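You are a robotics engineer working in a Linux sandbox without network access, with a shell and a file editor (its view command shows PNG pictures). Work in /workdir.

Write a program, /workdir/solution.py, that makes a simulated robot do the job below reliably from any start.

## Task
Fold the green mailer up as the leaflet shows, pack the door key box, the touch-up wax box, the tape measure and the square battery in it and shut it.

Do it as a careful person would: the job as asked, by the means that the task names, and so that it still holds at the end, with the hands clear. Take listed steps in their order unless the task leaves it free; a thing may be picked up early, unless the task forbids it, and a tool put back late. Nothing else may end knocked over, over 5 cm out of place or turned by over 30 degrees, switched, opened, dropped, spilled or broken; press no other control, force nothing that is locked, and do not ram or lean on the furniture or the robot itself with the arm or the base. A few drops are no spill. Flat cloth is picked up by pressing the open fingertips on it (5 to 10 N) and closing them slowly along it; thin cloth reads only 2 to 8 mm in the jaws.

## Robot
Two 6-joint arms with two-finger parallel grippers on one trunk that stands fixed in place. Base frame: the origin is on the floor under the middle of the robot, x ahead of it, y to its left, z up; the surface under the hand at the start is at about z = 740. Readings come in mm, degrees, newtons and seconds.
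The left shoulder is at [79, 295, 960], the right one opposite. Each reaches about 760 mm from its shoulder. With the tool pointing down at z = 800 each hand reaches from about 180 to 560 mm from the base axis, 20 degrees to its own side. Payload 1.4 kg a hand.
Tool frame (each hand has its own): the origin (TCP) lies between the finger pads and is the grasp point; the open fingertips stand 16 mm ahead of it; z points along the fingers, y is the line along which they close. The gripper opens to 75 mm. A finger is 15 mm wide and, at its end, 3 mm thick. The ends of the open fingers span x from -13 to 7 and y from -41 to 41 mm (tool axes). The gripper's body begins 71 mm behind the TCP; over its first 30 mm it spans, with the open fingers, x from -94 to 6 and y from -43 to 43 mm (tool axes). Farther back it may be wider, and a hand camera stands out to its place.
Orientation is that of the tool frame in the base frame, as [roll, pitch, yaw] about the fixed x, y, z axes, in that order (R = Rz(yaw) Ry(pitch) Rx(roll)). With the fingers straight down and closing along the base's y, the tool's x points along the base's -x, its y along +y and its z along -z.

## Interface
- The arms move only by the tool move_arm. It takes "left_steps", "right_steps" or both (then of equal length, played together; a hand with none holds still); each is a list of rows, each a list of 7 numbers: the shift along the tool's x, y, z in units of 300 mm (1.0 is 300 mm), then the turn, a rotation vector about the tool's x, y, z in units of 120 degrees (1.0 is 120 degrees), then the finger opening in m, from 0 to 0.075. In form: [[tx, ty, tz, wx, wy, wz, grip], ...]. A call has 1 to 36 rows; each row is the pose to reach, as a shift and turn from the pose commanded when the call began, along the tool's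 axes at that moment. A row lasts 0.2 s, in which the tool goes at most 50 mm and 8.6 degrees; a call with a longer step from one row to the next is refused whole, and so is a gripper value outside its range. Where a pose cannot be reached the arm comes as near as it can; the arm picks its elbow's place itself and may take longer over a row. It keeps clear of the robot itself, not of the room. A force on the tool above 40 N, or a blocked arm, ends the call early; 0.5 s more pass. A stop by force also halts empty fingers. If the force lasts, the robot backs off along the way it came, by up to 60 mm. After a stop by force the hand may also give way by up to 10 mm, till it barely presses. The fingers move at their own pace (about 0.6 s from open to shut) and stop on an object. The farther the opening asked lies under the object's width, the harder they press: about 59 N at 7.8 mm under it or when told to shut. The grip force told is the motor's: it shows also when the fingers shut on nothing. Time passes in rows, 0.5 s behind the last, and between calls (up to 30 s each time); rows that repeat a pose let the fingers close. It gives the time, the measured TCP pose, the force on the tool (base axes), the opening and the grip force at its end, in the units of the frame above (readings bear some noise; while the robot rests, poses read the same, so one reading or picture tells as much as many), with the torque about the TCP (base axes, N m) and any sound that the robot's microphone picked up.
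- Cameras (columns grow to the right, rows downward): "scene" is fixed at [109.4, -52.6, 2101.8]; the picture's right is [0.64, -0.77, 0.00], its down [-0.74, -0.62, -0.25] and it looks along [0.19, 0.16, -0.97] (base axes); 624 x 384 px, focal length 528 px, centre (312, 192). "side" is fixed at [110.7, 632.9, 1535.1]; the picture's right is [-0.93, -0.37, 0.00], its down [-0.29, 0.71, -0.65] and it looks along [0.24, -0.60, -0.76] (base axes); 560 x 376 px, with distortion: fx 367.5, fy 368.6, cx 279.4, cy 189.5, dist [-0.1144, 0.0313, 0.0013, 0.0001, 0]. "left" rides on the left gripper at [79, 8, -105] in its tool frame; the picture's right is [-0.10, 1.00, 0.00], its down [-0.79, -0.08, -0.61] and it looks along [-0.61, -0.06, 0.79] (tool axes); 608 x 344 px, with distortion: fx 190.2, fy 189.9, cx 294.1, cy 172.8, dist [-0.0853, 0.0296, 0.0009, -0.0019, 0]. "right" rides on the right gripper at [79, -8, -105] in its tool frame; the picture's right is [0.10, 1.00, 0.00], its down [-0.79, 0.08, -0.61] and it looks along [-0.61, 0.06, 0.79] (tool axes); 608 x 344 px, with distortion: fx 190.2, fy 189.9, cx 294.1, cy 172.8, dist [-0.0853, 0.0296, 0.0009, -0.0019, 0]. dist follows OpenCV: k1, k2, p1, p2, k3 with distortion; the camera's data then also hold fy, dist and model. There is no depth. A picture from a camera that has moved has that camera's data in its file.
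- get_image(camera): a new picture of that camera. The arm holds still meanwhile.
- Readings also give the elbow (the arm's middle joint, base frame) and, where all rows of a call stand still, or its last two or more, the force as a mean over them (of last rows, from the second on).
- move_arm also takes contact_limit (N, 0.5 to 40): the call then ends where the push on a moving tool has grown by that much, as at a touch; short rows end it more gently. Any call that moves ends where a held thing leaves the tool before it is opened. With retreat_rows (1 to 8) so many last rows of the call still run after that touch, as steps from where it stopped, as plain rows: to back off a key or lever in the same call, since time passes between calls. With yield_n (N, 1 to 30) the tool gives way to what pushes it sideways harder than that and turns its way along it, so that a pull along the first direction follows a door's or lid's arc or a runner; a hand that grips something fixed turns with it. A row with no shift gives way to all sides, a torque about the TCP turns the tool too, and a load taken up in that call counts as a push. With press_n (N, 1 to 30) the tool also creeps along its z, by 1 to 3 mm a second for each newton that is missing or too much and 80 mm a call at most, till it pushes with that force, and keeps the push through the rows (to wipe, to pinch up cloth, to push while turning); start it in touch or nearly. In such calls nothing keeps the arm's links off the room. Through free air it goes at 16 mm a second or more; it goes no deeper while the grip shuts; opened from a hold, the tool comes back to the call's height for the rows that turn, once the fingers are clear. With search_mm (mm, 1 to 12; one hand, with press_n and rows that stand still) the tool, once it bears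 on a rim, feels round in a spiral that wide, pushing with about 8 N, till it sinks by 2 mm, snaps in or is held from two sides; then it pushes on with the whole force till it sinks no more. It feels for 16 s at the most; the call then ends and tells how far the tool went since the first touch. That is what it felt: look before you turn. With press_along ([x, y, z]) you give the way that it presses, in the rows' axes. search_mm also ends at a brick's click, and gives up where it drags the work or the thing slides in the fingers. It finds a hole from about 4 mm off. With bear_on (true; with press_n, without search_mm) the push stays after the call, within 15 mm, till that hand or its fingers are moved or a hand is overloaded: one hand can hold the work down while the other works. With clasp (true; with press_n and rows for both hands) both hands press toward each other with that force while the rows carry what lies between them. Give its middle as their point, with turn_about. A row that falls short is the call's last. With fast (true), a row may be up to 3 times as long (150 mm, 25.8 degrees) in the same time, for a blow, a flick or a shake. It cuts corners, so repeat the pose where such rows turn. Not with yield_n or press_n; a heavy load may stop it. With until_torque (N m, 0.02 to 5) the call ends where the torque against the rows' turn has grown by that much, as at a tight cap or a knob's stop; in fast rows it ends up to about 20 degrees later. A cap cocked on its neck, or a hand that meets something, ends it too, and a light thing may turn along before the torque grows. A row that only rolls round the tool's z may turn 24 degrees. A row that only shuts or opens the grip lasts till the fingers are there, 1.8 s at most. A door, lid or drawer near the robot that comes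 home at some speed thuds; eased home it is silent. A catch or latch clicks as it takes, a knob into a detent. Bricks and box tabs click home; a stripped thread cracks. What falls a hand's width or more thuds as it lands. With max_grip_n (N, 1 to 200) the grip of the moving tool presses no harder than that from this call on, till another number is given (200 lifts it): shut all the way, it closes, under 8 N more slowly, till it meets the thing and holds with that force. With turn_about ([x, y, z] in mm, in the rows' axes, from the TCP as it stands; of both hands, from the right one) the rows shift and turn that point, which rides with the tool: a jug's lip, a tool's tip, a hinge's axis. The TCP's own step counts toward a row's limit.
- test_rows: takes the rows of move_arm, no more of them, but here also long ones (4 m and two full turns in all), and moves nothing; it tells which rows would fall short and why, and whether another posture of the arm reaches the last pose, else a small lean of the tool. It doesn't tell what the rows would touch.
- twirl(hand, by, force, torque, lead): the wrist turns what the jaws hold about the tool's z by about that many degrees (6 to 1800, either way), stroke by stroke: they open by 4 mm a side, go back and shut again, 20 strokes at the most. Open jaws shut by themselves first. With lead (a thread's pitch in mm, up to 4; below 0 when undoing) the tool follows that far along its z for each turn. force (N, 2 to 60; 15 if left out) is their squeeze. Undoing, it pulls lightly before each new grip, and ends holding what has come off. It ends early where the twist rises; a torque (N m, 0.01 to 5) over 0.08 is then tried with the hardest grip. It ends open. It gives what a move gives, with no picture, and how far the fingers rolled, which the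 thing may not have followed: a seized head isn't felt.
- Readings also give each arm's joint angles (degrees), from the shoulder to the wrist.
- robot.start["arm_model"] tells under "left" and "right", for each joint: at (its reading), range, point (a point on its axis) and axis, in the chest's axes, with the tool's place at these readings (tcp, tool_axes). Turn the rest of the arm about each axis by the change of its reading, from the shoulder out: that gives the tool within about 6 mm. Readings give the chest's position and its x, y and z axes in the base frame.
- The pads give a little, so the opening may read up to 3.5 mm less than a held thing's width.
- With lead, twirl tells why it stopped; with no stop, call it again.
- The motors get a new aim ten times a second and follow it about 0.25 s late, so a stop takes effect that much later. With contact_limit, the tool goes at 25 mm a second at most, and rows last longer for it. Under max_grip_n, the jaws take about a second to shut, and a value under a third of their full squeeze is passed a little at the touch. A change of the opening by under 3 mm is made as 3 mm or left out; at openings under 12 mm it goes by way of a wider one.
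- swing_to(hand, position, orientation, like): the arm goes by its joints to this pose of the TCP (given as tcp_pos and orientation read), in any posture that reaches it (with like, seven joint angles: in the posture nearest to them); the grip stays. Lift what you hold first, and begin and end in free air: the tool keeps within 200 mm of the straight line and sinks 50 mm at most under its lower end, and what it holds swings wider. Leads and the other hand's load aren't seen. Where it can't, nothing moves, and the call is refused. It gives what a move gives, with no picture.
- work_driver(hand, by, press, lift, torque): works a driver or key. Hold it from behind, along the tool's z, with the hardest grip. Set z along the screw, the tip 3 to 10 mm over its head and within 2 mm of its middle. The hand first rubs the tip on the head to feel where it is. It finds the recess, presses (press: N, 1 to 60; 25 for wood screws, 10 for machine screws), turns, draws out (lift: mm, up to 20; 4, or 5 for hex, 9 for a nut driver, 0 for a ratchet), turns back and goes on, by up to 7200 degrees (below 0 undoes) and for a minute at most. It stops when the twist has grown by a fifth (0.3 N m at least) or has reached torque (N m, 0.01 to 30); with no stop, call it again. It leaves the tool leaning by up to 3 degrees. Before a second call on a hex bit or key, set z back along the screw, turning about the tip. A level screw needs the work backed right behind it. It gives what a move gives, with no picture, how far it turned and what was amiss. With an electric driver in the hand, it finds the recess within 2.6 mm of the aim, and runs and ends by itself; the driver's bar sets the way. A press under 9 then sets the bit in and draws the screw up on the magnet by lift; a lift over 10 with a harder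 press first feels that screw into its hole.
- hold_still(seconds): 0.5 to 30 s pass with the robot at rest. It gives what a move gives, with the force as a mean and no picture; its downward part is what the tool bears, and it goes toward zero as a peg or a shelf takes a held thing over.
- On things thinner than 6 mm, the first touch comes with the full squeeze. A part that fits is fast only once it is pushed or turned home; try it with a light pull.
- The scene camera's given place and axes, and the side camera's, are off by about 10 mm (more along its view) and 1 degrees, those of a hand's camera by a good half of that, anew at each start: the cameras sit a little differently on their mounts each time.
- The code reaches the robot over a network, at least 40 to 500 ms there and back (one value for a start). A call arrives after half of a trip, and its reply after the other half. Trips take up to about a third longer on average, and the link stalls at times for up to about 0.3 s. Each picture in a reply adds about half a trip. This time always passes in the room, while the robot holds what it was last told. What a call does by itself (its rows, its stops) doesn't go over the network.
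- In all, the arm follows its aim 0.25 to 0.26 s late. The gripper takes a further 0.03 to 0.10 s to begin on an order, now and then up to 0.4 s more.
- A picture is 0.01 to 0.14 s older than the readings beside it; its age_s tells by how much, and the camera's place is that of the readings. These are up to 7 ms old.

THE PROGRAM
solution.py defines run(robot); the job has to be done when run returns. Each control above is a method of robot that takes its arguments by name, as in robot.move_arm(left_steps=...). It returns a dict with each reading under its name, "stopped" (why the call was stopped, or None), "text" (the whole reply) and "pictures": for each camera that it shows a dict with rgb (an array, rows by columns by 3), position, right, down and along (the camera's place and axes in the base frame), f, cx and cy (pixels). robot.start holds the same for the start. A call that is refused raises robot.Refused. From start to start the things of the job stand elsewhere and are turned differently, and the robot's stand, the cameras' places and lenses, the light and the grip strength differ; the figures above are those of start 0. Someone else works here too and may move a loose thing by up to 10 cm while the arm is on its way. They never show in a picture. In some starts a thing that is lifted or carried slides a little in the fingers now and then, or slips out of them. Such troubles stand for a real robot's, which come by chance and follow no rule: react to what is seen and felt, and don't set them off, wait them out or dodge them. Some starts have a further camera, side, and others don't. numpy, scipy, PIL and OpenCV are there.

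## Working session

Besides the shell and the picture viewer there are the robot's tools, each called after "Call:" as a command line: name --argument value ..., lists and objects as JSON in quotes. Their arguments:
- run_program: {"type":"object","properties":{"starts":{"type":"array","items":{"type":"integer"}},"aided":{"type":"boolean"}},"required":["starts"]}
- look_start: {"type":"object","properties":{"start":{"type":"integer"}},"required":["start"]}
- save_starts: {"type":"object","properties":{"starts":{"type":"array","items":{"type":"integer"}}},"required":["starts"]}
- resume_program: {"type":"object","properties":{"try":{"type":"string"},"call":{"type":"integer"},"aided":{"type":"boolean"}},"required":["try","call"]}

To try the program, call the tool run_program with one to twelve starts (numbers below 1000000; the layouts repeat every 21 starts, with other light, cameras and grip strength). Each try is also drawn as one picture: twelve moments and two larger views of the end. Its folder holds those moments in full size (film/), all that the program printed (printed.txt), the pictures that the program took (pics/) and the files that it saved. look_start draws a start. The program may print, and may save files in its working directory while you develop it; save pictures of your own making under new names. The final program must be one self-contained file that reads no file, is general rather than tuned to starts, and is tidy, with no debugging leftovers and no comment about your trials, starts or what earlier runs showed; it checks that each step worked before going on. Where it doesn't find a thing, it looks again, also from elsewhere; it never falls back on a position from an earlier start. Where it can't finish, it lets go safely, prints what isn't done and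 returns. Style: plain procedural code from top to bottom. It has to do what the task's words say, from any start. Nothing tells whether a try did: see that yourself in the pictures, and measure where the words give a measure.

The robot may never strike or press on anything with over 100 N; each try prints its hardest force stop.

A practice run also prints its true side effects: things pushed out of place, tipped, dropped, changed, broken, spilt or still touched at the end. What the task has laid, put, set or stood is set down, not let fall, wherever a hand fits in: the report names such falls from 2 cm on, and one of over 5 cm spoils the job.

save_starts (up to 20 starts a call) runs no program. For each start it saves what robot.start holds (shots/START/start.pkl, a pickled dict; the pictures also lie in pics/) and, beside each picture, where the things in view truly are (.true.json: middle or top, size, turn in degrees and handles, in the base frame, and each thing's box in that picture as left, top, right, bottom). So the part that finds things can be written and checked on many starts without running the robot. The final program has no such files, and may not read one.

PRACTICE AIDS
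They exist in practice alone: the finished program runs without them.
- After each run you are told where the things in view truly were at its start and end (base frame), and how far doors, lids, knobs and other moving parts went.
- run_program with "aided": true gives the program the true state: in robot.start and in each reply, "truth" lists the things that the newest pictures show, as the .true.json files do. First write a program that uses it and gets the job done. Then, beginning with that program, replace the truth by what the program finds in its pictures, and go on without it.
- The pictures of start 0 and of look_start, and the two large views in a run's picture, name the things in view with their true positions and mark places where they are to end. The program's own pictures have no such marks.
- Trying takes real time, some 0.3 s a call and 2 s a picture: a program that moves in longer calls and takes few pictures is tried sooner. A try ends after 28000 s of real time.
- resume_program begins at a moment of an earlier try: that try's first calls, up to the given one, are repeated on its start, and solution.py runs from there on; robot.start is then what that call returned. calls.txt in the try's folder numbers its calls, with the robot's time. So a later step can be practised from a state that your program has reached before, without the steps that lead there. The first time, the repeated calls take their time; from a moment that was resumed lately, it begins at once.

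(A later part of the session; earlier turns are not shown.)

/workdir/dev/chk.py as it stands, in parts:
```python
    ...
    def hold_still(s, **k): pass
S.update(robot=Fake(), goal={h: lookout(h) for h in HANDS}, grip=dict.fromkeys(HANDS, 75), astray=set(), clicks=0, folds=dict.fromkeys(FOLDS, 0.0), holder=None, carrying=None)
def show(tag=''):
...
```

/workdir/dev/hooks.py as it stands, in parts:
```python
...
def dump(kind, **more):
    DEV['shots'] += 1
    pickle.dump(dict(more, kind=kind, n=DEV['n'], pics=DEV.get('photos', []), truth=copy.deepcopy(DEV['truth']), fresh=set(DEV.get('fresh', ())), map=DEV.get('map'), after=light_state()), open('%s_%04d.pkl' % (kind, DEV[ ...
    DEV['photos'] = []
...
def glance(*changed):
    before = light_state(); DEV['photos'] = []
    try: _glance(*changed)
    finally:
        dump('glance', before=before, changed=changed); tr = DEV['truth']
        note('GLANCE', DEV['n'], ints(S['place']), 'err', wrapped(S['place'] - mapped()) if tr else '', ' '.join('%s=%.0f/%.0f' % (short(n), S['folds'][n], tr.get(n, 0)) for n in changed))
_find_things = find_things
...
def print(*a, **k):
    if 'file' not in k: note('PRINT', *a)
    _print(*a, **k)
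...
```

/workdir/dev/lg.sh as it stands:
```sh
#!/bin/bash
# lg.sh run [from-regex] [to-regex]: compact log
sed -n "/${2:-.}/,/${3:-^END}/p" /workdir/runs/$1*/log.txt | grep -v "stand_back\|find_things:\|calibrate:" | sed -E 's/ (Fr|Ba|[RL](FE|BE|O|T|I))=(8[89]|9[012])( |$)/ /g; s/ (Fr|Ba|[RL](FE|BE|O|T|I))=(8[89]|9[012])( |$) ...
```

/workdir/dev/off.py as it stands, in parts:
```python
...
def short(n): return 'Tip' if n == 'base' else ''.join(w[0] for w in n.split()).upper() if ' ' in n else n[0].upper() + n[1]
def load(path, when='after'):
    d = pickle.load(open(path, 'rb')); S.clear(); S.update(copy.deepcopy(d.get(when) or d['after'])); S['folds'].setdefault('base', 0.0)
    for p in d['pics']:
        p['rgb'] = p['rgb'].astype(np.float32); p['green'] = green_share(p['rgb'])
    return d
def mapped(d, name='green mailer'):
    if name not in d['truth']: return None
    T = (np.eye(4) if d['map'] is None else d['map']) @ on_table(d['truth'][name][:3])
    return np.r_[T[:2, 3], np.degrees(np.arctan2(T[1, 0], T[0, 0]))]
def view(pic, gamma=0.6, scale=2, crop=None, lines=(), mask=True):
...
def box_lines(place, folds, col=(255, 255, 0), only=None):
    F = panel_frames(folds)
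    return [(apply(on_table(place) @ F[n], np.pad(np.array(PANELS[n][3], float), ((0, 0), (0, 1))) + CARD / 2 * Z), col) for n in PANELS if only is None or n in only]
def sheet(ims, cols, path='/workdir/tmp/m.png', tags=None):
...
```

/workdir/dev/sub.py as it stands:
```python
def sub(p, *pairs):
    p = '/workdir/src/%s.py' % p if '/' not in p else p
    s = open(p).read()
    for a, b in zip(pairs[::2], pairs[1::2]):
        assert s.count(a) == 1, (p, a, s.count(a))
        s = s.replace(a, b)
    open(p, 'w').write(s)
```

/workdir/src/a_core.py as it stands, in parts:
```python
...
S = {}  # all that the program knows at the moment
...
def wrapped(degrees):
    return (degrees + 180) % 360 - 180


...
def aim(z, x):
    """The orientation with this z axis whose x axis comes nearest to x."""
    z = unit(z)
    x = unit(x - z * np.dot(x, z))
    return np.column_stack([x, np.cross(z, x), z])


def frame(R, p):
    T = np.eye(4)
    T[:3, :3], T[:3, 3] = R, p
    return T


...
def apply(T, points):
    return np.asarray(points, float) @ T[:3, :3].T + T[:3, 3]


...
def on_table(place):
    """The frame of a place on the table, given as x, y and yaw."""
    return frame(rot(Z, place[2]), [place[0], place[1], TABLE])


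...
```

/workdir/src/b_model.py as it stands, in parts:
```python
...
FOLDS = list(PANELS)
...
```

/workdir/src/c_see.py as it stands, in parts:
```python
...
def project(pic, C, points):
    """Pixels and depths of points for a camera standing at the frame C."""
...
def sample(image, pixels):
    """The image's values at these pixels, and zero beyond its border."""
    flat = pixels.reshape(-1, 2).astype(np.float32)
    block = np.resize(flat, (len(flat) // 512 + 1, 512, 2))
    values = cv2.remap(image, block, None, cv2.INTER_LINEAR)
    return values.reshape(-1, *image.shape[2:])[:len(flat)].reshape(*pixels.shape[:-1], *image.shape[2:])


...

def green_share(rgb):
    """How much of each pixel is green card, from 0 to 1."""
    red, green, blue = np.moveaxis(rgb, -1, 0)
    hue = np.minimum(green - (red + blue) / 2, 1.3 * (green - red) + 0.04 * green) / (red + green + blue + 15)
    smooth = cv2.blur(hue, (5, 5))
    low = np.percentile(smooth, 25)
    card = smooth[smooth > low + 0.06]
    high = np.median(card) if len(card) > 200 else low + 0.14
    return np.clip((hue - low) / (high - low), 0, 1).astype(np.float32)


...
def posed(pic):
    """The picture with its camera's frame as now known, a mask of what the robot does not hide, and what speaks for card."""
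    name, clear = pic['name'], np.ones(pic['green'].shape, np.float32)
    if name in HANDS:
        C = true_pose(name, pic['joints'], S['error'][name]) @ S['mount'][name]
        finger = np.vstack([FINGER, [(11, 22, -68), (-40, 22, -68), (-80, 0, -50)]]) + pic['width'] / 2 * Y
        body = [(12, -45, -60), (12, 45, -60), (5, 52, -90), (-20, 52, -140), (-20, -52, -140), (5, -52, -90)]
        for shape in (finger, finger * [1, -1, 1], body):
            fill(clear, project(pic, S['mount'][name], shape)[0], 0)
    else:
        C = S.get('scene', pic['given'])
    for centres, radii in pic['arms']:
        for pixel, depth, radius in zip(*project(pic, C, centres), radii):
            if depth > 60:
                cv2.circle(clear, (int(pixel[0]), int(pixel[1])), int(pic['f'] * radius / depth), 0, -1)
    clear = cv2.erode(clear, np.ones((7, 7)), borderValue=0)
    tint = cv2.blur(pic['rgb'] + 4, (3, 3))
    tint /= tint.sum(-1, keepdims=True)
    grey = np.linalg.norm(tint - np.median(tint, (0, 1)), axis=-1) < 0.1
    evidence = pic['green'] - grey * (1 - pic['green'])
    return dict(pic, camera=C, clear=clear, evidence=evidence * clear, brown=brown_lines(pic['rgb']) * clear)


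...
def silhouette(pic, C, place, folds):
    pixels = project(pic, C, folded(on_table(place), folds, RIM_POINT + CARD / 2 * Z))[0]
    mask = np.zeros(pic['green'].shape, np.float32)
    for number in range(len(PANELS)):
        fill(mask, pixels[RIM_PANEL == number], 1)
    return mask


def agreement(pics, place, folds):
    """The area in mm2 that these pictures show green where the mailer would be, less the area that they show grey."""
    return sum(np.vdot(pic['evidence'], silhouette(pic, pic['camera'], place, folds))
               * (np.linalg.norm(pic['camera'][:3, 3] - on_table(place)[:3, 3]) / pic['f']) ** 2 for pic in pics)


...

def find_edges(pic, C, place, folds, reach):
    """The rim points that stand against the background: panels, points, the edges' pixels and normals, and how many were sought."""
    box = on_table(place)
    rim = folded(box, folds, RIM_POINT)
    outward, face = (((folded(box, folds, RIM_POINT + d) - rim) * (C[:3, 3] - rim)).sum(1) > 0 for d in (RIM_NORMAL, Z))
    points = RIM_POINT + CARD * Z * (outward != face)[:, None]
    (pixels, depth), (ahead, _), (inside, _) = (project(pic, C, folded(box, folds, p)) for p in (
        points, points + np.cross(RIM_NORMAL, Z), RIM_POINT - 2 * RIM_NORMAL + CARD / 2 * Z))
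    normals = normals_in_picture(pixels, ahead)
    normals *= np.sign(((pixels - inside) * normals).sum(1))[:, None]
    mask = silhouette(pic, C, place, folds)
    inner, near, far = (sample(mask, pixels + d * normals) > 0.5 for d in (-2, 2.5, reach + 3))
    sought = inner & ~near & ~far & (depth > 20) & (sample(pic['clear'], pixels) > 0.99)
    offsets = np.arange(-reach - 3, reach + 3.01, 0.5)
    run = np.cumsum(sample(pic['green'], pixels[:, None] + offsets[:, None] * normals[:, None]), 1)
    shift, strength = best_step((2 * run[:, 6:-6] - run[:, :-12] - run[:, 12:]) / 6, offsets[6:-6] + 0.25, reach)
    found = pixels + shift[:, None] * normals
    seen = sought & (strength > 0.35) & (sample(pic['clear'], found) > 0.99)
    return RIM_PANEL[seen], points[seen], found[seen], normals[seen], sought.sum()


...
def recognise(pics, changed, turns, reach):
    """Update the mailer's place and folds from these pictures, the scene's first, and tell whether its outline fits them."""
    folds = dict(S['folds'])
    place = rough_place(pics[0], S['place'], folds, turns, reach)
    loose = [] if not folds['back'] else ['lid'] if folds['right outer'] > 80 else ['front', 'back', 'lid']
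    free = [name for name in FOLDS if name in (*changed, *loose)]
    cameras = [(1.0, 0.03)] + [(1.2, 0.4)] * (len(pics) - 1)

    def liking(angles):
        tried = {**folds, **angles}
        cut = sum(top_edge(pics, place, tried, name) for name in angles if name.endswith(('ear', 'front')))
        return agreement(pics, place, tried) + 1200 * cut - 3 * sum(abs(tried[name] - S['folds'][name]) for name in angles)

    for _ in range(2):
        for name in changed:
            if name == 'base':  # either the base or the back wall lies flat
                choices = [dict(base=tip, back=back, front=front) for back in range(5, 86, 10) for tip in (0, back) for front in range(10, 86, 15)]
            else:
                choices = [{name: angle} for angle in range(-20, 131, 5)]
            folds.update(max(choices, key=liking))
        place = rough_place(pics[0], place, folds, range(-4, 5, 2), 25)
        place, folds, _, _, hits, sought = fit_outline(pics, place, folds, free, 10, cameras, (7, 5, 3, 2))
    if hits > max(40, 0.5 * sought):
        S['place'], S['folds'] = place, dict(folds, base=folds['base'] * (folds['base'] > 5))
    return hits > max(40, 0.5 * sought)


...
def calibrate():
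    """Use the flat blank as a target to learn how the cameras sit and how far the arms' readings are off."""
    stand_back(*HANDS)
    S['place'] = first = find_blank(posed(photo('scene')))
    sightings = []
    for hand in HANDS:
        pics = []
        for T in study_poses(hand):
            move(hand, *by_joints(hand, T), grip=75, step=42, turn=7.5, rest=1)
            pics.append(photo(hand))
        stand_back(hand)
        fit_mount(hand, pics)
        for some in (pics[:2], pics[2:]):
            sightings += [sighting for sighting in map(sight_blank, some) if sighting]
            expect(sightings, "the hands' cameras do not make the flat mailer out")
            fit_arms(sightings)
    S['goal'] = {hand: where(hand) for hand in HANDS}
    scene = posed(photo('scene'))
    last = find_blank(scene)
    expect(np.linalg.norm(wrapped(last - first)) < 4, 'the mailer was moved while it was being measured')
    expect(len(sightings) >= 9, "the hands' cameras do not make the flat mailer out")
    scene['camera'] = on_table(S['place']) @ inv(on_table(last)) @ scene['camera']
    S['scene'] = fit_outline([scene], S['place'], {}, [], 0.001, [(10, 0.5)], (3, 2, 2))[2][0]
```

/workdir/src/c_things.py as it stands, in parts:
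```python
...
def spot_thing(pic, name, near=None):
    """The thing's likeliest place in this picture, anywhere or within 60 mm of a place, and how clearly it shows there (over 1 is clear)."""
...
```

View /workdir/tmp/m.png

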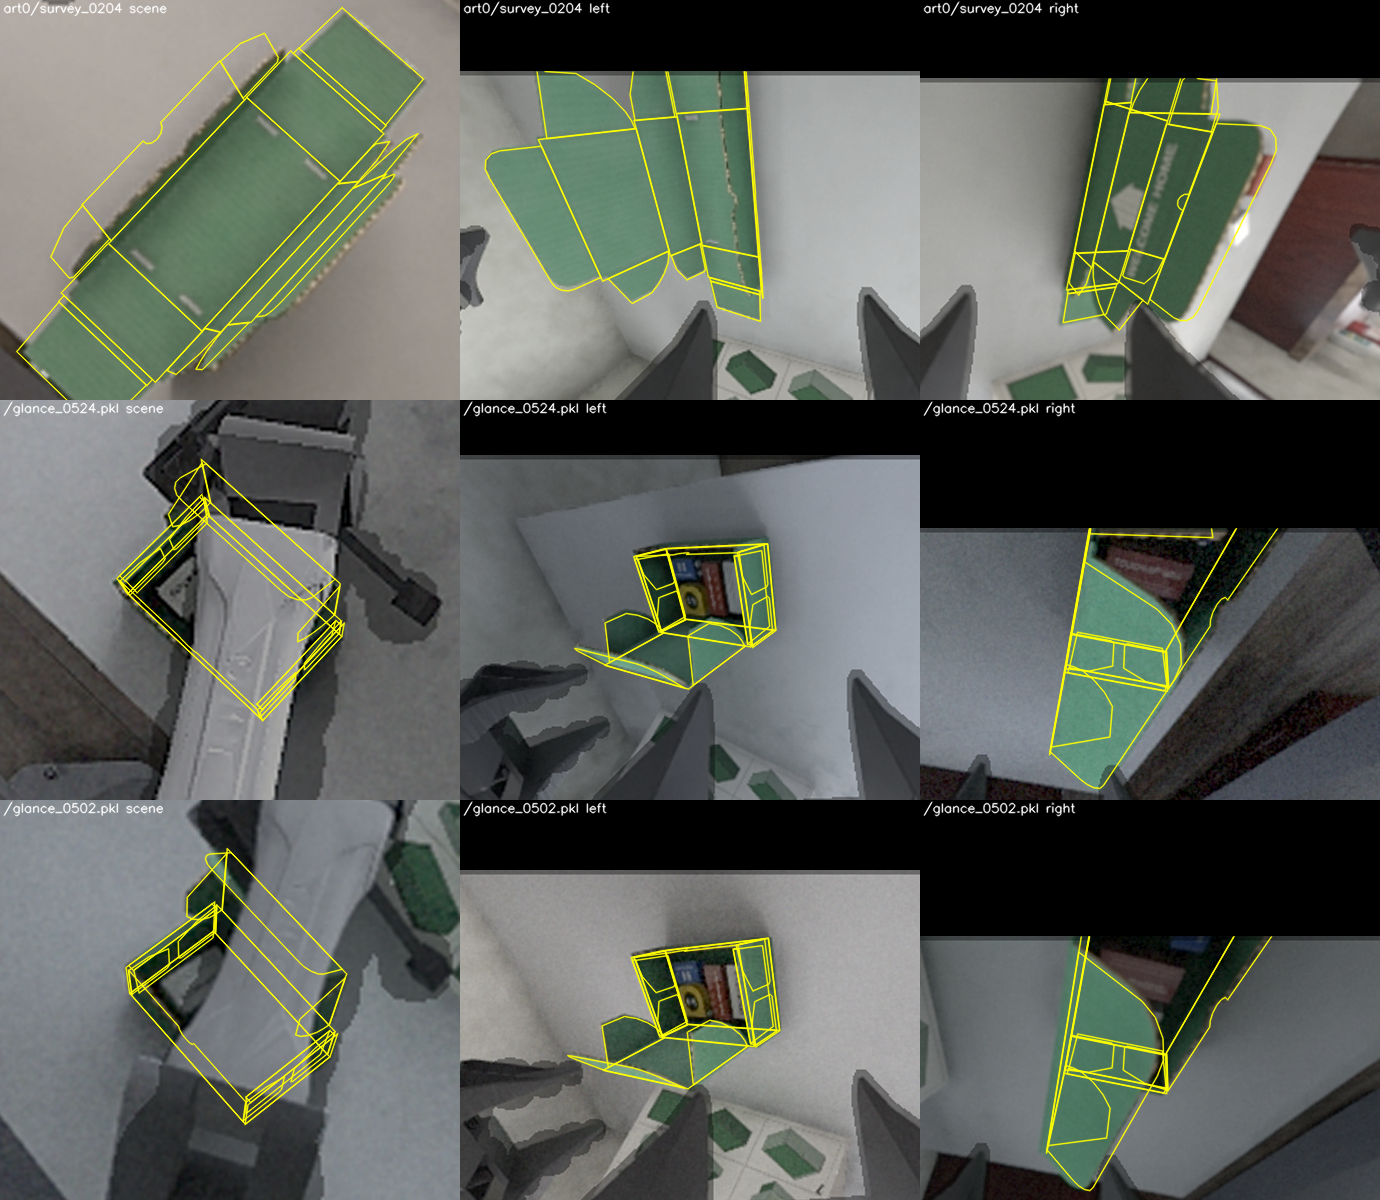

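```bash
cd /workdir && W=200 dev/lg.sh 049_start8 "ATTEMPT folding the tuck" "ATTEMPT folding the left" | cut -c1-170; ls runs/049_start8/survey_04[3-6]*; cat > tmp/s4.py <<'EOF'
exec(open('/workdir/dev/off.py').read())
_fo,_rp=fit_outline,rough_place
def fit_outline(pics,*a):
    r=_fo(pics,*a); per=[]
    for p,C in zip(pics,r[2]):
        e=find_edges(p,C,r[0],r[1],2); per.append('%d/%d'%(len(e[0]),e[-1]))
    print('    fit',r[0],{short(n):round(r[1][n]) for n in a[2]},r[-2:],per); return r
def rough_place(*a):
    r=_rp(*a); print('    rough',r,{short(n):round(a[2][n]) for n in d['changed']}); return r
for f in sys.argv[1:]:
    d=load(glob.glob('runs/'+f+'*')[0],'before'); pics=list(map(posed,d['pics'][:3 if not S['holder'] else 2])); print(f,S['place'],mapped(d),{short(n):round(d['truth'].get(n,0)) for n in d['changed']})
    print(recognise(pics,d['changed'],range(-24,25,4),130))
EOF
python3 tmp/s4.py 049_start0/survey_0204 049_start7/glance_0531 049_start1/glance_0509 049_start12/glance_0528
```

```text
ATTEMPT folding the tuck flap call 417 t900
418 t906 take_front:4 r(134,-86,118) w54 F(0,6,0) box(408,-1,-88) RO=90 RT=77 RI=102
419 t908 take_front:5 r(44,-59,85) w54 F(4,-5,0) box(408,-1,-88) RBE=90 RT=77 RI=102
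421 t910 take_front:7 r(44,-58,42) w54 F(-1,-1,2) box(408,-1,-88) RBE=90 RT=77 RI=102 
422 t912 take_front:8 r(42,-53,41) w3 F(2,-5,3) box(409,1,-88) RBE=90 RT=77 RI=102 
423 t914 slide_mailer:5 r(38,-62,42) w3 F(-1,5,-2) box(403,0,-90) RBE=90 RT=77 RI=102 
424 t916 take_front:12 r(43,-50,39) w3 F(-1,3,13) box(403,0,-90) RBE=90 RT=77 RI=102 
427 t924 survey:6 l(-315,-27,185) w75 F(0,-1,2) box(403,1,-90) RBE=90 RT=77 RI=102 
SURVEY FAILED the mailer is not to be made out
PRINT Trouble with folding the tuck flap: the mailer is not to be made out.
430 t931 let_go:12 l(-315,-27,184) w75 F(1,-1,0) box(403,1,-90) RBE=90 RT=77 RI=102 
431 t934 let_go:13 l(-397,79,290) w75 F(5,-5,-4) box(403,1,-90) RBE=90 RT=77 RI=102 
432 t936 let_go:12 r(43,-49,39) w19 F(1,2,-4) box(398,-3,-89) RBE=90 RT=78 RI=101 
433 t940 let_go:13 r(88,-51,154) w19 F(-2,0,-4) box(398,-3,-89) RO=90 RT=78 RI=101
SURVEY 437 (398,-5,-89) err [-0.1 -2.2  0.2] LFE=90/90 RO=90/90 LO=90/90 RT=90/78 LT=90/89 RI=90/101 LI=90/90 cpu 1.5
438 t950 take_front:4 r(133,-83,119) w54 F(-1,7,0) box(398,-3,-89) RO=90 RT=78 RI=101
439 t952 take_front:5 r(41,-57,84) w54 F(2,-4,2) box(398,-3,-89) RBE=90 RT=78 RI=101
441 t954 take_front:7 r(43,-57,41) w54 F(0,0,3) box(398,-3,-89) RBE=90 RT=78 RI=101 
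442 t956 take_front:8 r(42,-53,41) w3 F(2,-6,2) box(398,-2,-88) RBE=90 RT=78 RI=101 
443 t958 slide_mailer:5 r(37,-55,42) w3 F(-1,5,-1) box(398,0,-90) RBE=90 RT=78 RI=101 
444 t960 take_front:12 r(44,-54,40) w3 F(2,1,15) box(398,0,-90) RBE=90 RT=78 RI=101 
SURVEY 446 (398,-3,-90) err [ 0.  -2.4  0.1] Fr=90/90 Ba=90/90 LFE=90/90 RBE=90/90 RO=90/90 RT=90/78 RI=90/101 LI=90/90 cpu 0.7
447 t966 crease_tuck:1 l(-99,52,215) w50 F(-1,5,0) box(398,0,-90) RO=90 RT=78 RI=101
448 t968 crease_tuck:2 l(-43,51,196) w50 F(-1,0,3) box(398,0,-90) RO=90 RT=78 RI=101
449 t969 crease_tuck:3 l(-45,55,194) w2 F(1,-7,0) box(398,0,-90) RO=90 RT=78 RI=101
451 t980 crease_tuck:6 l(-44,58,166) w2 F(-4,-5,5) box(398,0,-90) Ba=86 Li=-13 Tu=97 RT=78 RI=101
452 t983 crease_tuck:7 l(-44,30,184) w2 F(0,4,0) box(398,0,-90) Tu=51 RT=78 RI=101
453 t984 crease_tuck:8 l(-44,30,182) w24 F(-2,2,4) box(398,0,-90) Tu=51 RT=78 RI=101
454 t986 crease_tuck:9 l(-109,12,205) w24 F(2,4,-2) box(398,0,-90) Tu=51 RT=78 RI=101
SURVEY 457 (397,-1,-90) err [-0.8 -0.8  0.3] Fr=90/90 Ba=90/90 Tu=51 LFE=90/90 RBE=90/90 RO=90/90 RT=90/78 RI=90/101 LI=90/90 cpu 0.9
ATTEMPT folding the left wing call 457 t992
runs/049_start8/survey_0437.pkl
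runs/049_start8/survey_0446.pkl
runs/049_start8/survey_0457.pkl
runs/049_start8/survey_0465.pkl
049_start0/survey_0204 [ 381.    33.6 -180. ] [384.7   5.8 176. ] {'Tip': 0, 'Ba': 80, 'Fr': 80}
    rough [381.4   4.3 176. ] {'Tip': 0, 'Ba': 82, 'Fr': 82}
    rough [382.6  15.1 178. ] {'Tip': 0, 'Ba': 80, 'Fr': 50}
    fit [382.6  10.6 176. ] {'Tip': 2, 'Fr': 54, 'Ba': 78, 'Li': 5} (np.int64(592), np.int64(839)) ['70/294', '332/334', '204/213']
    rough [385.1  15.9 178. ] {'Tip': 0, 'Ba': 75, 'Fr': 55}
    fit [382.8  10.8 176. ] {'Tip': 2, 'Fr': 54, 'Ba': 77, 'Li': 6} (np.int64(593), np.int64(839)) ['71/294', '332/334', '204/213']
True
049_start7/glance_0531 [404.    1.  -90.3] [399.7  -1.1 -90.2] {'Li': 6, 'Tu': 101}
    rough [438.6   2.4 -90.3] {'Li': -1, 'Tu': 54}
    rough [444.6   0.3 -88.3] {'Li': 30, 'Tu': 65}
    fit [440.8   0.9 -90. ] {'Li': 28, 'Tu': 62} (np.int64(168), np.int64(661)) ['28/82', '142/411', '31/167']
    rough [442.9   3.  -86. ] {'Li': 30, 'Tu': 65}
    fit [440.8   1.4 -90.1] {'Li': 29, 'Tu': 62} (np.int64(169), np.int64(661)) ['27/83', '140/410', '31/168']
False
049_start1/glance_0509 [393.9   0.8 -89. ] [394.2   0.4 -91.3] {'Li': 4, 'Tu': 104}
    rough [461.3  21.7 -69. ] {'Li': -1, 'Tu': 48}
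    rough [465.5  26.8 -69. ] {'Li': 55, 'Tu': 40}
    fit [466.4  28.3 -66.4] {'Li': 57, 'Tu': 40} (np.int64(94), np.int64(670)) ['91/153', '50/320', '9/193']
    rough [466.4  28.3 -68.4] {'Li': 60, 'Tu': 30}
    fit [467.3  30.4 -65. ] {'Li': 59, 'Tu': 33} (np.int64(90), np.int64(667)) ['97/159', '43/316', '10/195']
False
049_start12/glance_0528 [407.3   4.3 -90.4] [403.3   4.8 -90.6] {'Li': -1, 'Tu': 52}
    rough [414.2   3.4 -90.4] {'Li': 0, 'Tu': 50}
    rough [414.2   3.4 -92.4] {'Li': 5, 'Tu': 35}
    fit [412.7   4.5 -90. ] {'Li': 4, 'Tu': 43} (np.int64(640), np.int64(997)) ['325/342', '315/436', '180/218']
    rough [412.7   4.5 -92. ] {'Li': 5, 'Tu': 35}
    fit [411.9   4.6 -89.8] {'Li': 4, 'Tu': 43} (np.int64(630), np.int64(1001)) ['323/340', '321/434', '183/223']
True
```

```bash
cd /workdir && ls runs/049_start8/survey_042*; cat > tmp/v10.py <<'EOF'
exec(open('/workdir/dev/off.py').read())
ims=[];tags=[]
for f in sys.argv[1:]:
    f,k=f.split(':')
    d=load(glob.glob('runs/'+f+'*')[0]); tr=d['truth']; p=posed(d['pics'][int(k)])
    pl=mapped(d) if tr else S['place']; L=box_lines(pl,{**S['folds'],**{n:tr[n] for n in d['fresh'] if n in FOLDS}})
    c=apply(on_table(pl),[0,0,60]); sc=2 if p['name']=='scene' else 1
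    ims.append(view(p,0.6,sc,(c,400,300),L)); tags.append(f[-16:]+' '+p['name'])
    for key in ('green','evidence'):
        q=dict(p,rgb=np.repeat((255*(p[key] if key=='green' else p[key]/2+0.5))[...,None],3,2)); ims.append(view(q,1,sc,(c,400,300),mask=False)); tags.append(key)
sheet(ims,3,tags=tags)
EOF
python3 tmp/v10.py 049_start0/survey_0204:0 049_start12/glance_0528:0 049_start8/survey_0429:0 049_start8/survey_0429:1
```

```text
runs/049_start8/survey_0429.pkl
```

View /workdir/tmp/m.png

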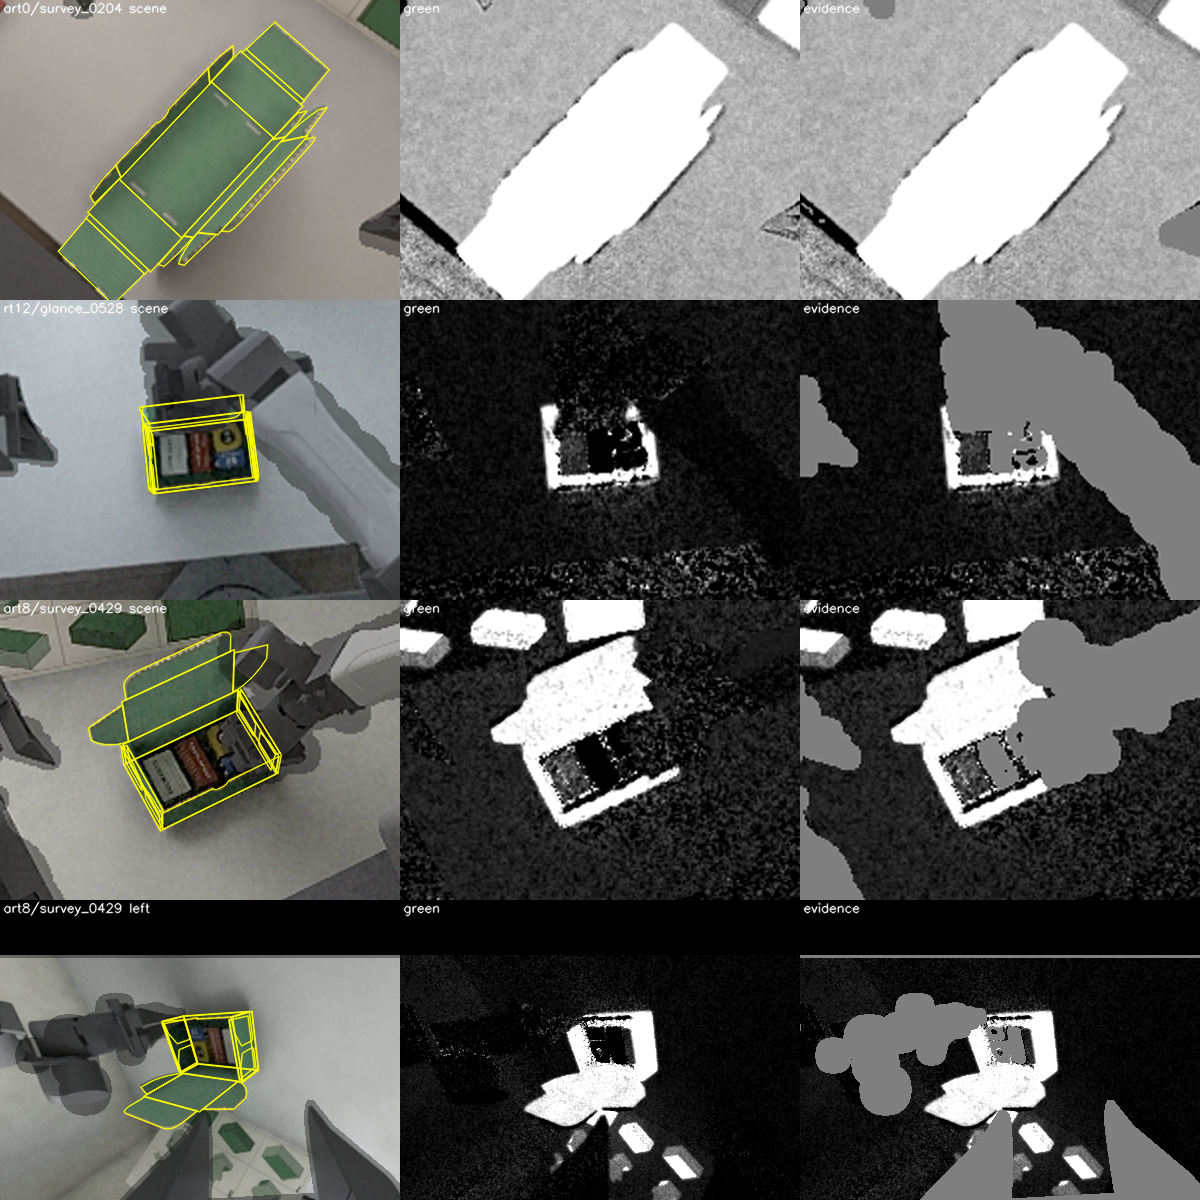

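```bash
cd /workdir && cat > tmp/g1.py <<'EOF'
exec(open('/workdir/dev/off.py').read())
import json
def hue_of(rgb):
    red, green, blue = np.moveaxis(rgb, -1, 0)
    return cv2.blur(np.minimum(green - (red + blue) / 2, 1.3 * (green - red) + 0.04 * green) / (red + green + blue + 15),(5,5))
def lows(rgb):
    sm=hue_of(rgb); L=cv2.blur(rgb.sum(-1),(5,5)); out=[]
    for low in (np.percentile(sm,25), np.percentile(sm[L>np.median(L)],25), np.percentile(sm[L>np.percentile(L,65)],25), np.percentile(sm[(L>np.median(L))&(L<720)],30)):
        card=sm[sm>low+0.06]; out.append((low,np.median(card) if len(card)>200 else low+0.14))
    return sm,out
res=[]
def judge(tag,p,place,folds):
    sil=silhouette(p,p['camera'],place,folds); sm,out=lows(p['rgb']); cl=p.get('clear',1)>0
    inner=(cv2.erode(sil,np.ones((7,7)))>0)&cl; ring=(cv2.dilate(sil,np.ones((25,25)))-cv2.dilate(sil,np.ones((13,13)))>0)&cl
    if inner.sum()<300 or ring.sum()<300: return
    t,c=np.median(sm[ring]),np.percentile(sm[inner],60)
    res.append((tag,t,c,[((t-l)/(h-l),(c-l)/(h-l)) for l,h in out]))
for s in range(40):
    st=pickle.load(open(f'shots/{s}/start.pkl','rb')); p=dict(st['pictures']['scene']); p['rgb']=np.asarray(p['rgb'],np.float32); p['camera']=frame(aim(p['along'],p['right']),p['position']); p['green']=p['rgb'][...,0]
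    t=[t for t in json.load(open(f'shots/{s}/pics/000_scene.true.json'))['things'] if t['name']=='green mailer']
    if t: judge('shot%d scene'%s,p,np.r_[t[0]['centre'][:2],t[0]['yaw']],{})
for f in sorted(glob.glob('runs/04[89]*/cal*pkl'))+sorted(glob.glob('runs/04[89]*/survey*pkl'))[::3]:
    d=load(f)
    if not d['truth'] or 'scene' not in S: continue
    for k,p in enumerate(d['pics']): judge(f[5:]+' %d %s'%(k,p['name']),posed(p),mapped(d) if d['map'] is not None else S['place'],S['folds'])
pickle.dump(res,open('tmp/g1.pkl','wb'))
np.set_printoptions(precision=2)
for kind in ('scene','t'):
    R=[r for r in res if r[0].endswith(kind)]; A=np.array([r[3] for r in R]); print(kind,len(R),'table',np.percentile([r[1] for r in R],[0,1,50,99,100]),'card',np.percentile([r[2] for r in R],[0,1,50,99,100]))
    for m in range(A.shape[1]): print(m,np.percentile(A[:,m,0],[0,1,10,50,90,99,100]),np.percentile(A[:,m,1],[0,1,10,50,90,99,100]),R[A[:,m,0].argmax()][0])
EOF
time python3 tmp/g1.py
```

```text
scene 198 table [-0.02 -0.02  0.    0.01  0.02] card [0.06 0.08 0.13 0.16 0.17]
0 [0.03 0.03 0.05 0.07 0.24 0.57 0.68] [0.55 0.74 1.   1.03 1.2  2.03 2.29] shot0 scene
1 [-0.02 -0.    0.01  0.03  0.06  0.08  0.08] [0.5  0.68 0.99 1.03 1.1  1.22 1.29] 049_start8/survey_0437.pkl 0 scene
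2 [-0.01  0.    0.01  0.03  0.06  0.08  0.08] [0.51 0.69 0.99 1.03 1.1  1.22 1.29] 049_start8/survey_0406.pkl 0 scene
3 [-0.02 -0.01 -0.    0.02  0.05  0.08  0.08] [0.5  0.67 0.98 1.03 1.09 1.22 1.29] 049_start8/survey_0437.pkl 0 scene
t 434 table [-0.01 -0.    0.    0.01  0.01] card [0.01 0.03 0.13 0.17 0.18]
0 [-0.01 -0.01  0.01  0.03  0.06  0.09  0.11] [0.07 0.21 1.01 1.02 1.04 1.13 1.24] 048_start15/cal_0033.pkl 13 right
1 [-0.02 -0.01  0.    0.02  0.05  0.08  0.11] [0.07 0.21 1.01 1.02 1.04 1.13 1.24] 049_start8/cal_0033.pkl 11 right
2 [-0.01 -0.    0.01  0.02  0.06  0.1   0.12] [0.07 0.21 1.01 1.02 1.04 1.13 1.24] 049_start8/cal_0033.pkl 11 right
3 [-0.03 -0.02 -0.    0.01  0.05  0.08  0.1 ] [0.06 0.21 1.01 1.02 1.04 1.13 1.24] 049_start8/cal_0033.pkl 11 right
real	0m34.395s
user	0m32.975s
sys	0m0.825s
```

```bash
cd /workdir && cat > tmp/e.py <<'EOF'
exec(open('dev/sub.py').read())
sub('c_see', '''def green_share(rgb):''', '''def brighter_half(rgb):
    """A mask of the pixels that are mostly table and wall rather than floor and robot."""
    light = cv2.blur(rgb.sum(-1), (5, 5))
    return light >= np.median(light)


def green_share(rgb):''',
"low = np.percentile(smooth, 25)", "low = np.percentile(smooth[brighter_half(rgb)], 25)",
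"""        C = S.get('scene', pic['given'])
""", """        C = S.get('scene', pic['given'])
        clear -= S.get('other green', 0)
""",
"np.median(tint, (0, 1))", "np.median(tint[brighter_half(pic['rgb']) & (pic['green'] < 0.5)], 0)",
'''def find_edges(pic''', '''def better_place(pics, place, folds, turns, reach):
    """This place or the one that the scene picture suggests, whichever agrees better with all the pictures."""
    return max(place, rough_place(pics[0], place, folds, turns, reach), key=lambda place: agreement(pics, place, folds))


def find_edges(pic''',
"place = rough_place(pics[0], S['place'], folds, turns, reach)", "place = better_place(pics, S['place'], folds, turns, reach)",
"place = rough_place(pics[0], place, folds, range(-4, 5, 2), 25)", "place = better_place(pics, place, folds, range(-4, 5, 2), 25)",
"""[(10, 0.5)], (3, 2, 2))[2][0]
""", """[(10, 0.5)], (3, 2, 2))[2][0]
    blank = cv2.dilate(silhouette(scene, S['scene'], S['place'], {}), np.ones((15, 15)))
    S['other green'] = (cv2.blur(scene['green'], (7, 7)) > 0.6) & (blank == 0)
""")
sub('/workdir/dev/off.py', "    return d\n", """    import os
    if 'scene' in S and 'other green' not in S:
        c = pickle.load(open(sorted(glob.glob(os.path.dirname(path) + '/cal_*'))[-1], 'rb')); p = c['pics'][-1]; p['rgb'] = p['rgb'].astype(np.float32); p['green'] = green_share(p['rgb'])
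        S['other green'] = (cv2.blur(p['green'], (7, 7)) > 0.6) & (cv2.dilate(silhouette(p, S['scene'], c['after']['place'], {}), np.ones((15, 15))) == 0)
    return d
""")
EOF
python3 tmp/e.py; python3 tmp/s4.py 049_start0/survey_0204 049_start7/glance_0531 049_start1/glance_0509 049_start12/glance_0528 049_start8/survey_0429 | grep -v rough
cat > tmp/s5.py <<'EOF'
# re-run all surveys/glances offline, print only outliers
exec(open('/workdir/dev/off.py').read())
_fo=fit_outline
def fit_outline(*a):
    global Q
    r=_fo(*a); Q=r[-2]/max(r[-1],1); return r
E=[]
for pat in sys.argv[1:]:
  for f in sorted(glob.glob('runs/'+pat)):
    d=load(f,'before')
    if not d['truth'] or not any(S['folds'].values()): continue
    n=3 if 'glance' in f else 3-bool(S['holder'] or S['carrying'])
    pics=list(map(posed,d['pics'][:n])); ok=recognise(pics,d['changed'],range(-24,25,4),130); tr=d['truth']
    e=wrapped(S['place']-mapped(d)); bad=[n for n in FOLDS if n in d['fresh'] and (n in d['changed'] or n=='lid') and abs(S['folds'][n]-tr[n])>(8 if 'ear' not in n and 'top' not in n and 'inner' not in n else 15)]
    E.append(np.r_[np.abs(e),Q])
    if not ok or bad or np.abs(e).max()>4 or Q<0.62: print(f[5:].replace('survey_',''),ok,'q%.2f'%Q,e,' '.join('%s=%.0f/%.0f'%(short(n),S['folds'][n],tr[n]) for n in bad),flush=True)
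print(len(E),np.percentile(np.array(E)*[1,1,1,10],[5,50,95],axis=0))
EOF
(python3 tmp/s5.py '049_start[0-4]/[sg]*pkl' > tmp/o1.txt 2>&1 &  python3 tmp/s5.py '049_start[78]/[sg]*pkl' '049_start1[25]/[sg]*pkl' > tmp/o2.txt 2>&1; wait); cat tmp/o1.txt tmp/o2.txt
```

```text
049_start0/survey_0204 [ 381.    33.6 -180. ] [384.7   5.8 176. ] {'Tip': 0, 'Ba': 80, 'Fr': 80}
    fit [382.    4.8 176. ] {'Tip': 0, 'Fr': 87, 'Ba': 80, 'Li': 0} (np.int64(748), np.int64(820)) ['292/296', '299/301', '212/218']
    fit [381.8   5.  176. ] {'Tip': 0, 'Fr': 87, 'Ba': 80, 'Li': 1} (np.int64(750), np.int64(815)) ['295/299', '298/300', '212/219']
True
049_start7/glance_0531 [404.    1.  -90.3] [399.7  -1.1 -90.2] {'Li': 6, 'Tu': 101}
    fit [400.5   0.4 -90.9] {'Li': 6, 'Tu': 99} (np.int64(539), np.int64(755)) ['96/129', '388/402', '173/223']
    fit [399.9   0.4 -90.9] {'Li': 6, 'Tu': 100} (np.int64(529), np.int64(748)) ['94/127', '390/404', '172/222']
True
049_start1/glance_0509 [393.9   0.8 -89. ] [394.2   0.4 -91.3] {'Li': 4, 'Tu': 104}
    fit [397.    0.7 -87.8] {'Li': 3, 'Tu': 102} (np.int64(424), np.int64(765)) ['126/146', '382/428', '124/198']
    fit [397.3   2.1 -87.4] {'Li': 4, 'Tu': 102} (np.int64(443), np.int64(819)) ['129/150', '376/427', '167/242']
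True
049_start12/glance_0528 [407.3   4.3 -90.4] [403.3   4.8 -90.6] {'Li': -1, 'Tu': 52}
    fit [409.    5.2 -89.6] {'Li': 0, 'Tu': 50} (np.int64(735), np.int64(932)) ['322/342', '416/438', '151/152']
    fit [409.    5.1 -89.5] {'Li': 0, 'Tu': 50} (np.int64(740), np.int64(935)) ['323/342', '420/440', '151/151']
True
049_start8/survey_0429 [395.   0. -90.] [402.9   0.8 -89.9] {}
    fit [402.4  -1.6 -90.3] {'Li': 0} (np.int64(514), np.int64(619)) ['258/260', '354/358']
    fit [402.4  -1.6 -90.3] {'Li': 0} (np.int64(512), np.int64(619)) ['258/260', '353/357']
True
049_start0/0218.pkl True q0.82 [-1.6  1.  -0.3] Li=11/-0
049_start1/glance_0509.pkl True q0.54 [3.1 1.7 3.9] 
049_start1/glance_0527.pkl True q0.62 [1.3 2.  3. ] 
Traceback (most recent call last):
  File "/workdir/tmp/s5.py", line 13, in <module>
    pics=list(map(posed,d['pics'][:n])); ok=recognise(pics,d['changed'],range(-24,25,4),130); tr=d['truth']
                                                           ~^^^^^^^^^^^
KeyError: 'changed'
Traceback (most recent call last):
  File "/workdir/tmp/s5.py", line 13, in <module>
    pics=list(map(posed,d['pics'][:n])); ok=recognise(pics,d['changed'],range(-24,25,4),130); tr=d['truth']
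                                                           ~^^^^^^^^^^^
KeyError: 'changed'
```

```bash
cd /workdir && sed -i "s/    d=load(f,'before')$/    if 'spot' in f: continue\n    d=load(f,'before')/" tmp/s5.py; (python3 tmp/s5.py '049_start[0-4]/su*pkl' > tmp/o1.txt 2>&1 &  python3 tmp/s5.py '049_start[78]/[sg]*pkl' '049_start1[25]/[sg]*pkl' > tmp/o2.txt 2>&1; wait); cat tmp/o1.txt tmp/o2.txt
```

```text
049_start0/0218.pkl True q0.82 [-1.6  1.  -0.3] Li=11/-0
049_start1/0178.pkl True q0.95 [-1.  -5.3  0.4] 
049_start1/0497.pkl True q0.72 [-4.6  0.5  0.5] 
049_start1/0515.pkl True q0.74 [-4.5  0.1  0.2] 
049_start1/0545.pkl True q0.73 [-5.   0.1  0.8] 
76 [[0.2 0.1 0.  7. ]
 [1.  0.7 0.3 8. ]
 [3.1 1.7 1.  9.7]]
049_start7/0202.pkl True q0.91 [ 0.6  4.7 -0.8] 
049_start8/0275.pkl True q0.89 [ 0.6 -0.1 -0.2] RT=101/77
049_start8/0526.pkl True q0.69 [-4.5 -0.4 -0.4] 
049_start12/glance_0528.pkl True q0.79 [5.7 0.3 1.1] 
049_start12/glance_0535.pkl True q0.75 [ 5.2 -0.5  0.8] 
049_start12/0174.pkl True q0.92 [-1.1 -4.9 -0.3] 
049_start12/0192.pkl True q0.93 [-1.3 -9.1 -0.2] 
049_start12/0210.pkl True q0.86 [-0.5 -7.1 -0.7] 
049_start12/0312.pkl True q0.85 [ 4.7 -2.8  0.2] 
049_start12/0319.pkl True q0.75 [ 4.2 -1.3  0.1] 
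049_start12/0361.pkl True q0.76 [7.7 3.6 0.4] 
049_start12/0370.pkl True q0.73 [ 4.7 -2.3 -0.6] 
049_start12/0385.pkl True q0.73 [ 4.6 -1.5 -1. ] 
049_start12/0396.pkl True q0.74 [ 4.4 -1.4 -0.1] 
049_start12/0436.pkl True q0.75 [ 4.2 -1.4 -0.1] 
049_start12/0445.pkl True q0.70 [ 4.9 -0.9 -0.1] 
049_start12/0465.pkl True q0.69 [ 5.7 -0.1 -0.2] 
049_start12/0516.pkl True q0.81 [ 4.5 -2.1 -1. ] 
049_start12/0523.pkl True q0.75 [ 4.3 -0.5  0.2] 
049_start15/0231.pkl True q0.85 [-3.  14.7 -0.2] 
146 [[0.1 0.1 0.1 6.9]
 [0.9 0.9 0.4 8. ]
 [4.6 2.7 0.9 9.4]]
```

```bash
cd /workdir && ls runs/049_start9 runs/049_start9/pics | head -40; cat > tmp/v11.py <<'EOF'
exec(open('/workdir/dev/off.py').read())
ims=[];tags=[]
name='touch-up wax box'
for f in sorted(glob.glob('runs/049_start9/survey*'))+sorted(glob.glob('runs/049_start9/find*')):
    d=load(f); t=mapped(d,name)
    for p in d['pics']:
        p=posed(p); px,dep=project(p,p['camera'],[*t[:2],757])
        if not(0<px[0]<p['green'].shape[1] and 0<px[1]<p['green'].shape[0]) or sample(p['clear'],px[None])[0]<0.5: continue
        c=sample(cv2.blur(p['rgb'],(3,3)),px[None])[0]; tb=sample(cv2.blur(p['rgb'],(3,3)),project(p,p['camera'],[t[0]-60,t[1]-10,740])[0][None])[0]
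        r=spot_thing(p,name); r2=spot_thing(p,name,t); print(p['name'],c,tb,r,r2,t)
        ims.append(view(p,1,4,([*t[:2],750],260,220))); tags.append(p['name'])
sheet(ims[:10],5,tags=tags)
EOF
python3 tmp/v11.py
```

```text
runs/049_start9:
cal_0033.pkl
calls.txt
film
film.png
find_0063.pkl
log.txt
pics
printed.txt
solution.py
survey_0037.pkl

runs/049_start9/pics:
000_left.json
000_left.png
000_right.json
000_right.png
000_scene.json
000_scene.png
000_side.json
000_side.png
002_scene.json
002_scene.png
004_left.json
004_left.png
006_left.json
006_left.png
009_left.json
009_left.png
011_left.json
011_left.png
014_left.json
014_left.png
016_left.json
016_left.png
019_left.json
019_left.png
023_right.json
023_right.png
025_right.json
right [96.2 63.7 57.4] [82.9 84.1 82.7] (0.0, None) (np.float64(1.975922186593992), array([569.9, 253.8,  31.8])) [573.3 256.2  30.8]
scene [134.1 110.3 116.3] [102.4 100.3  96.3] (np.float64(0.13303105395594206), array([345.3, 520. ,  38.6])) (np.float64(1.5885185553406171), array([569.3, 255.2,  32.8])) [573.3 256.2  30.8]
left [135.8  92.4  92.3] [122.8 118.1 113.3] (np.float64(0.978242812678537), array([573. , 256.3,  28.7])) (np.float64(2.7093393432936184), array([571.3, 255.8,  28.8])) [573.3 256.2  30.8]
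scene [131.7 108.1 114.8] [100.7  98.3  94.4] (np.float64(0.13330762133025123), array([191.3, -88. , -96. ])) (np.float64(1.4582382209991869), array([568.9, 255.2,  32.8])) [573.3 256.2  30.8]
left [88.6 64.  60.8] [45.4 42.6 40. ] (np.float64(0.45305801949414853), array([566.7, 271.3,   3. ])) (np.float64(0.8690517579984812), array([566., 276.,   2.])) [573.3 256.2  30.8]
scene [135.  110.3 116.1] [105.9 102.7  96.7] (np.float64(0.1318856242195955), array([190.7, -80.7, -94. ])) (np.float64(0.26260253922313326), array([569.9, 254.5,  33.8])) [573.3 256.2  30.8]
left [148.8 119.8 127.9] [103.9 100.5  96. ] (np.float64(0.7654242581349292), array([569. , 259. ,  32.7])) (np.float64(2.4401324350389597), array([568.9, 259.2,  31.8])) [573.3 256.2  30.8]
right [102.8  58.5  51.1] [101.4 102.5 100.8] (np.float64(0.23142560373298035), array([537. , 225. ,  51.4])) (np.float64(2.2627727523788925), array([577.6, 262.5,  32.8])) [573.3 256.2  30.8]
```

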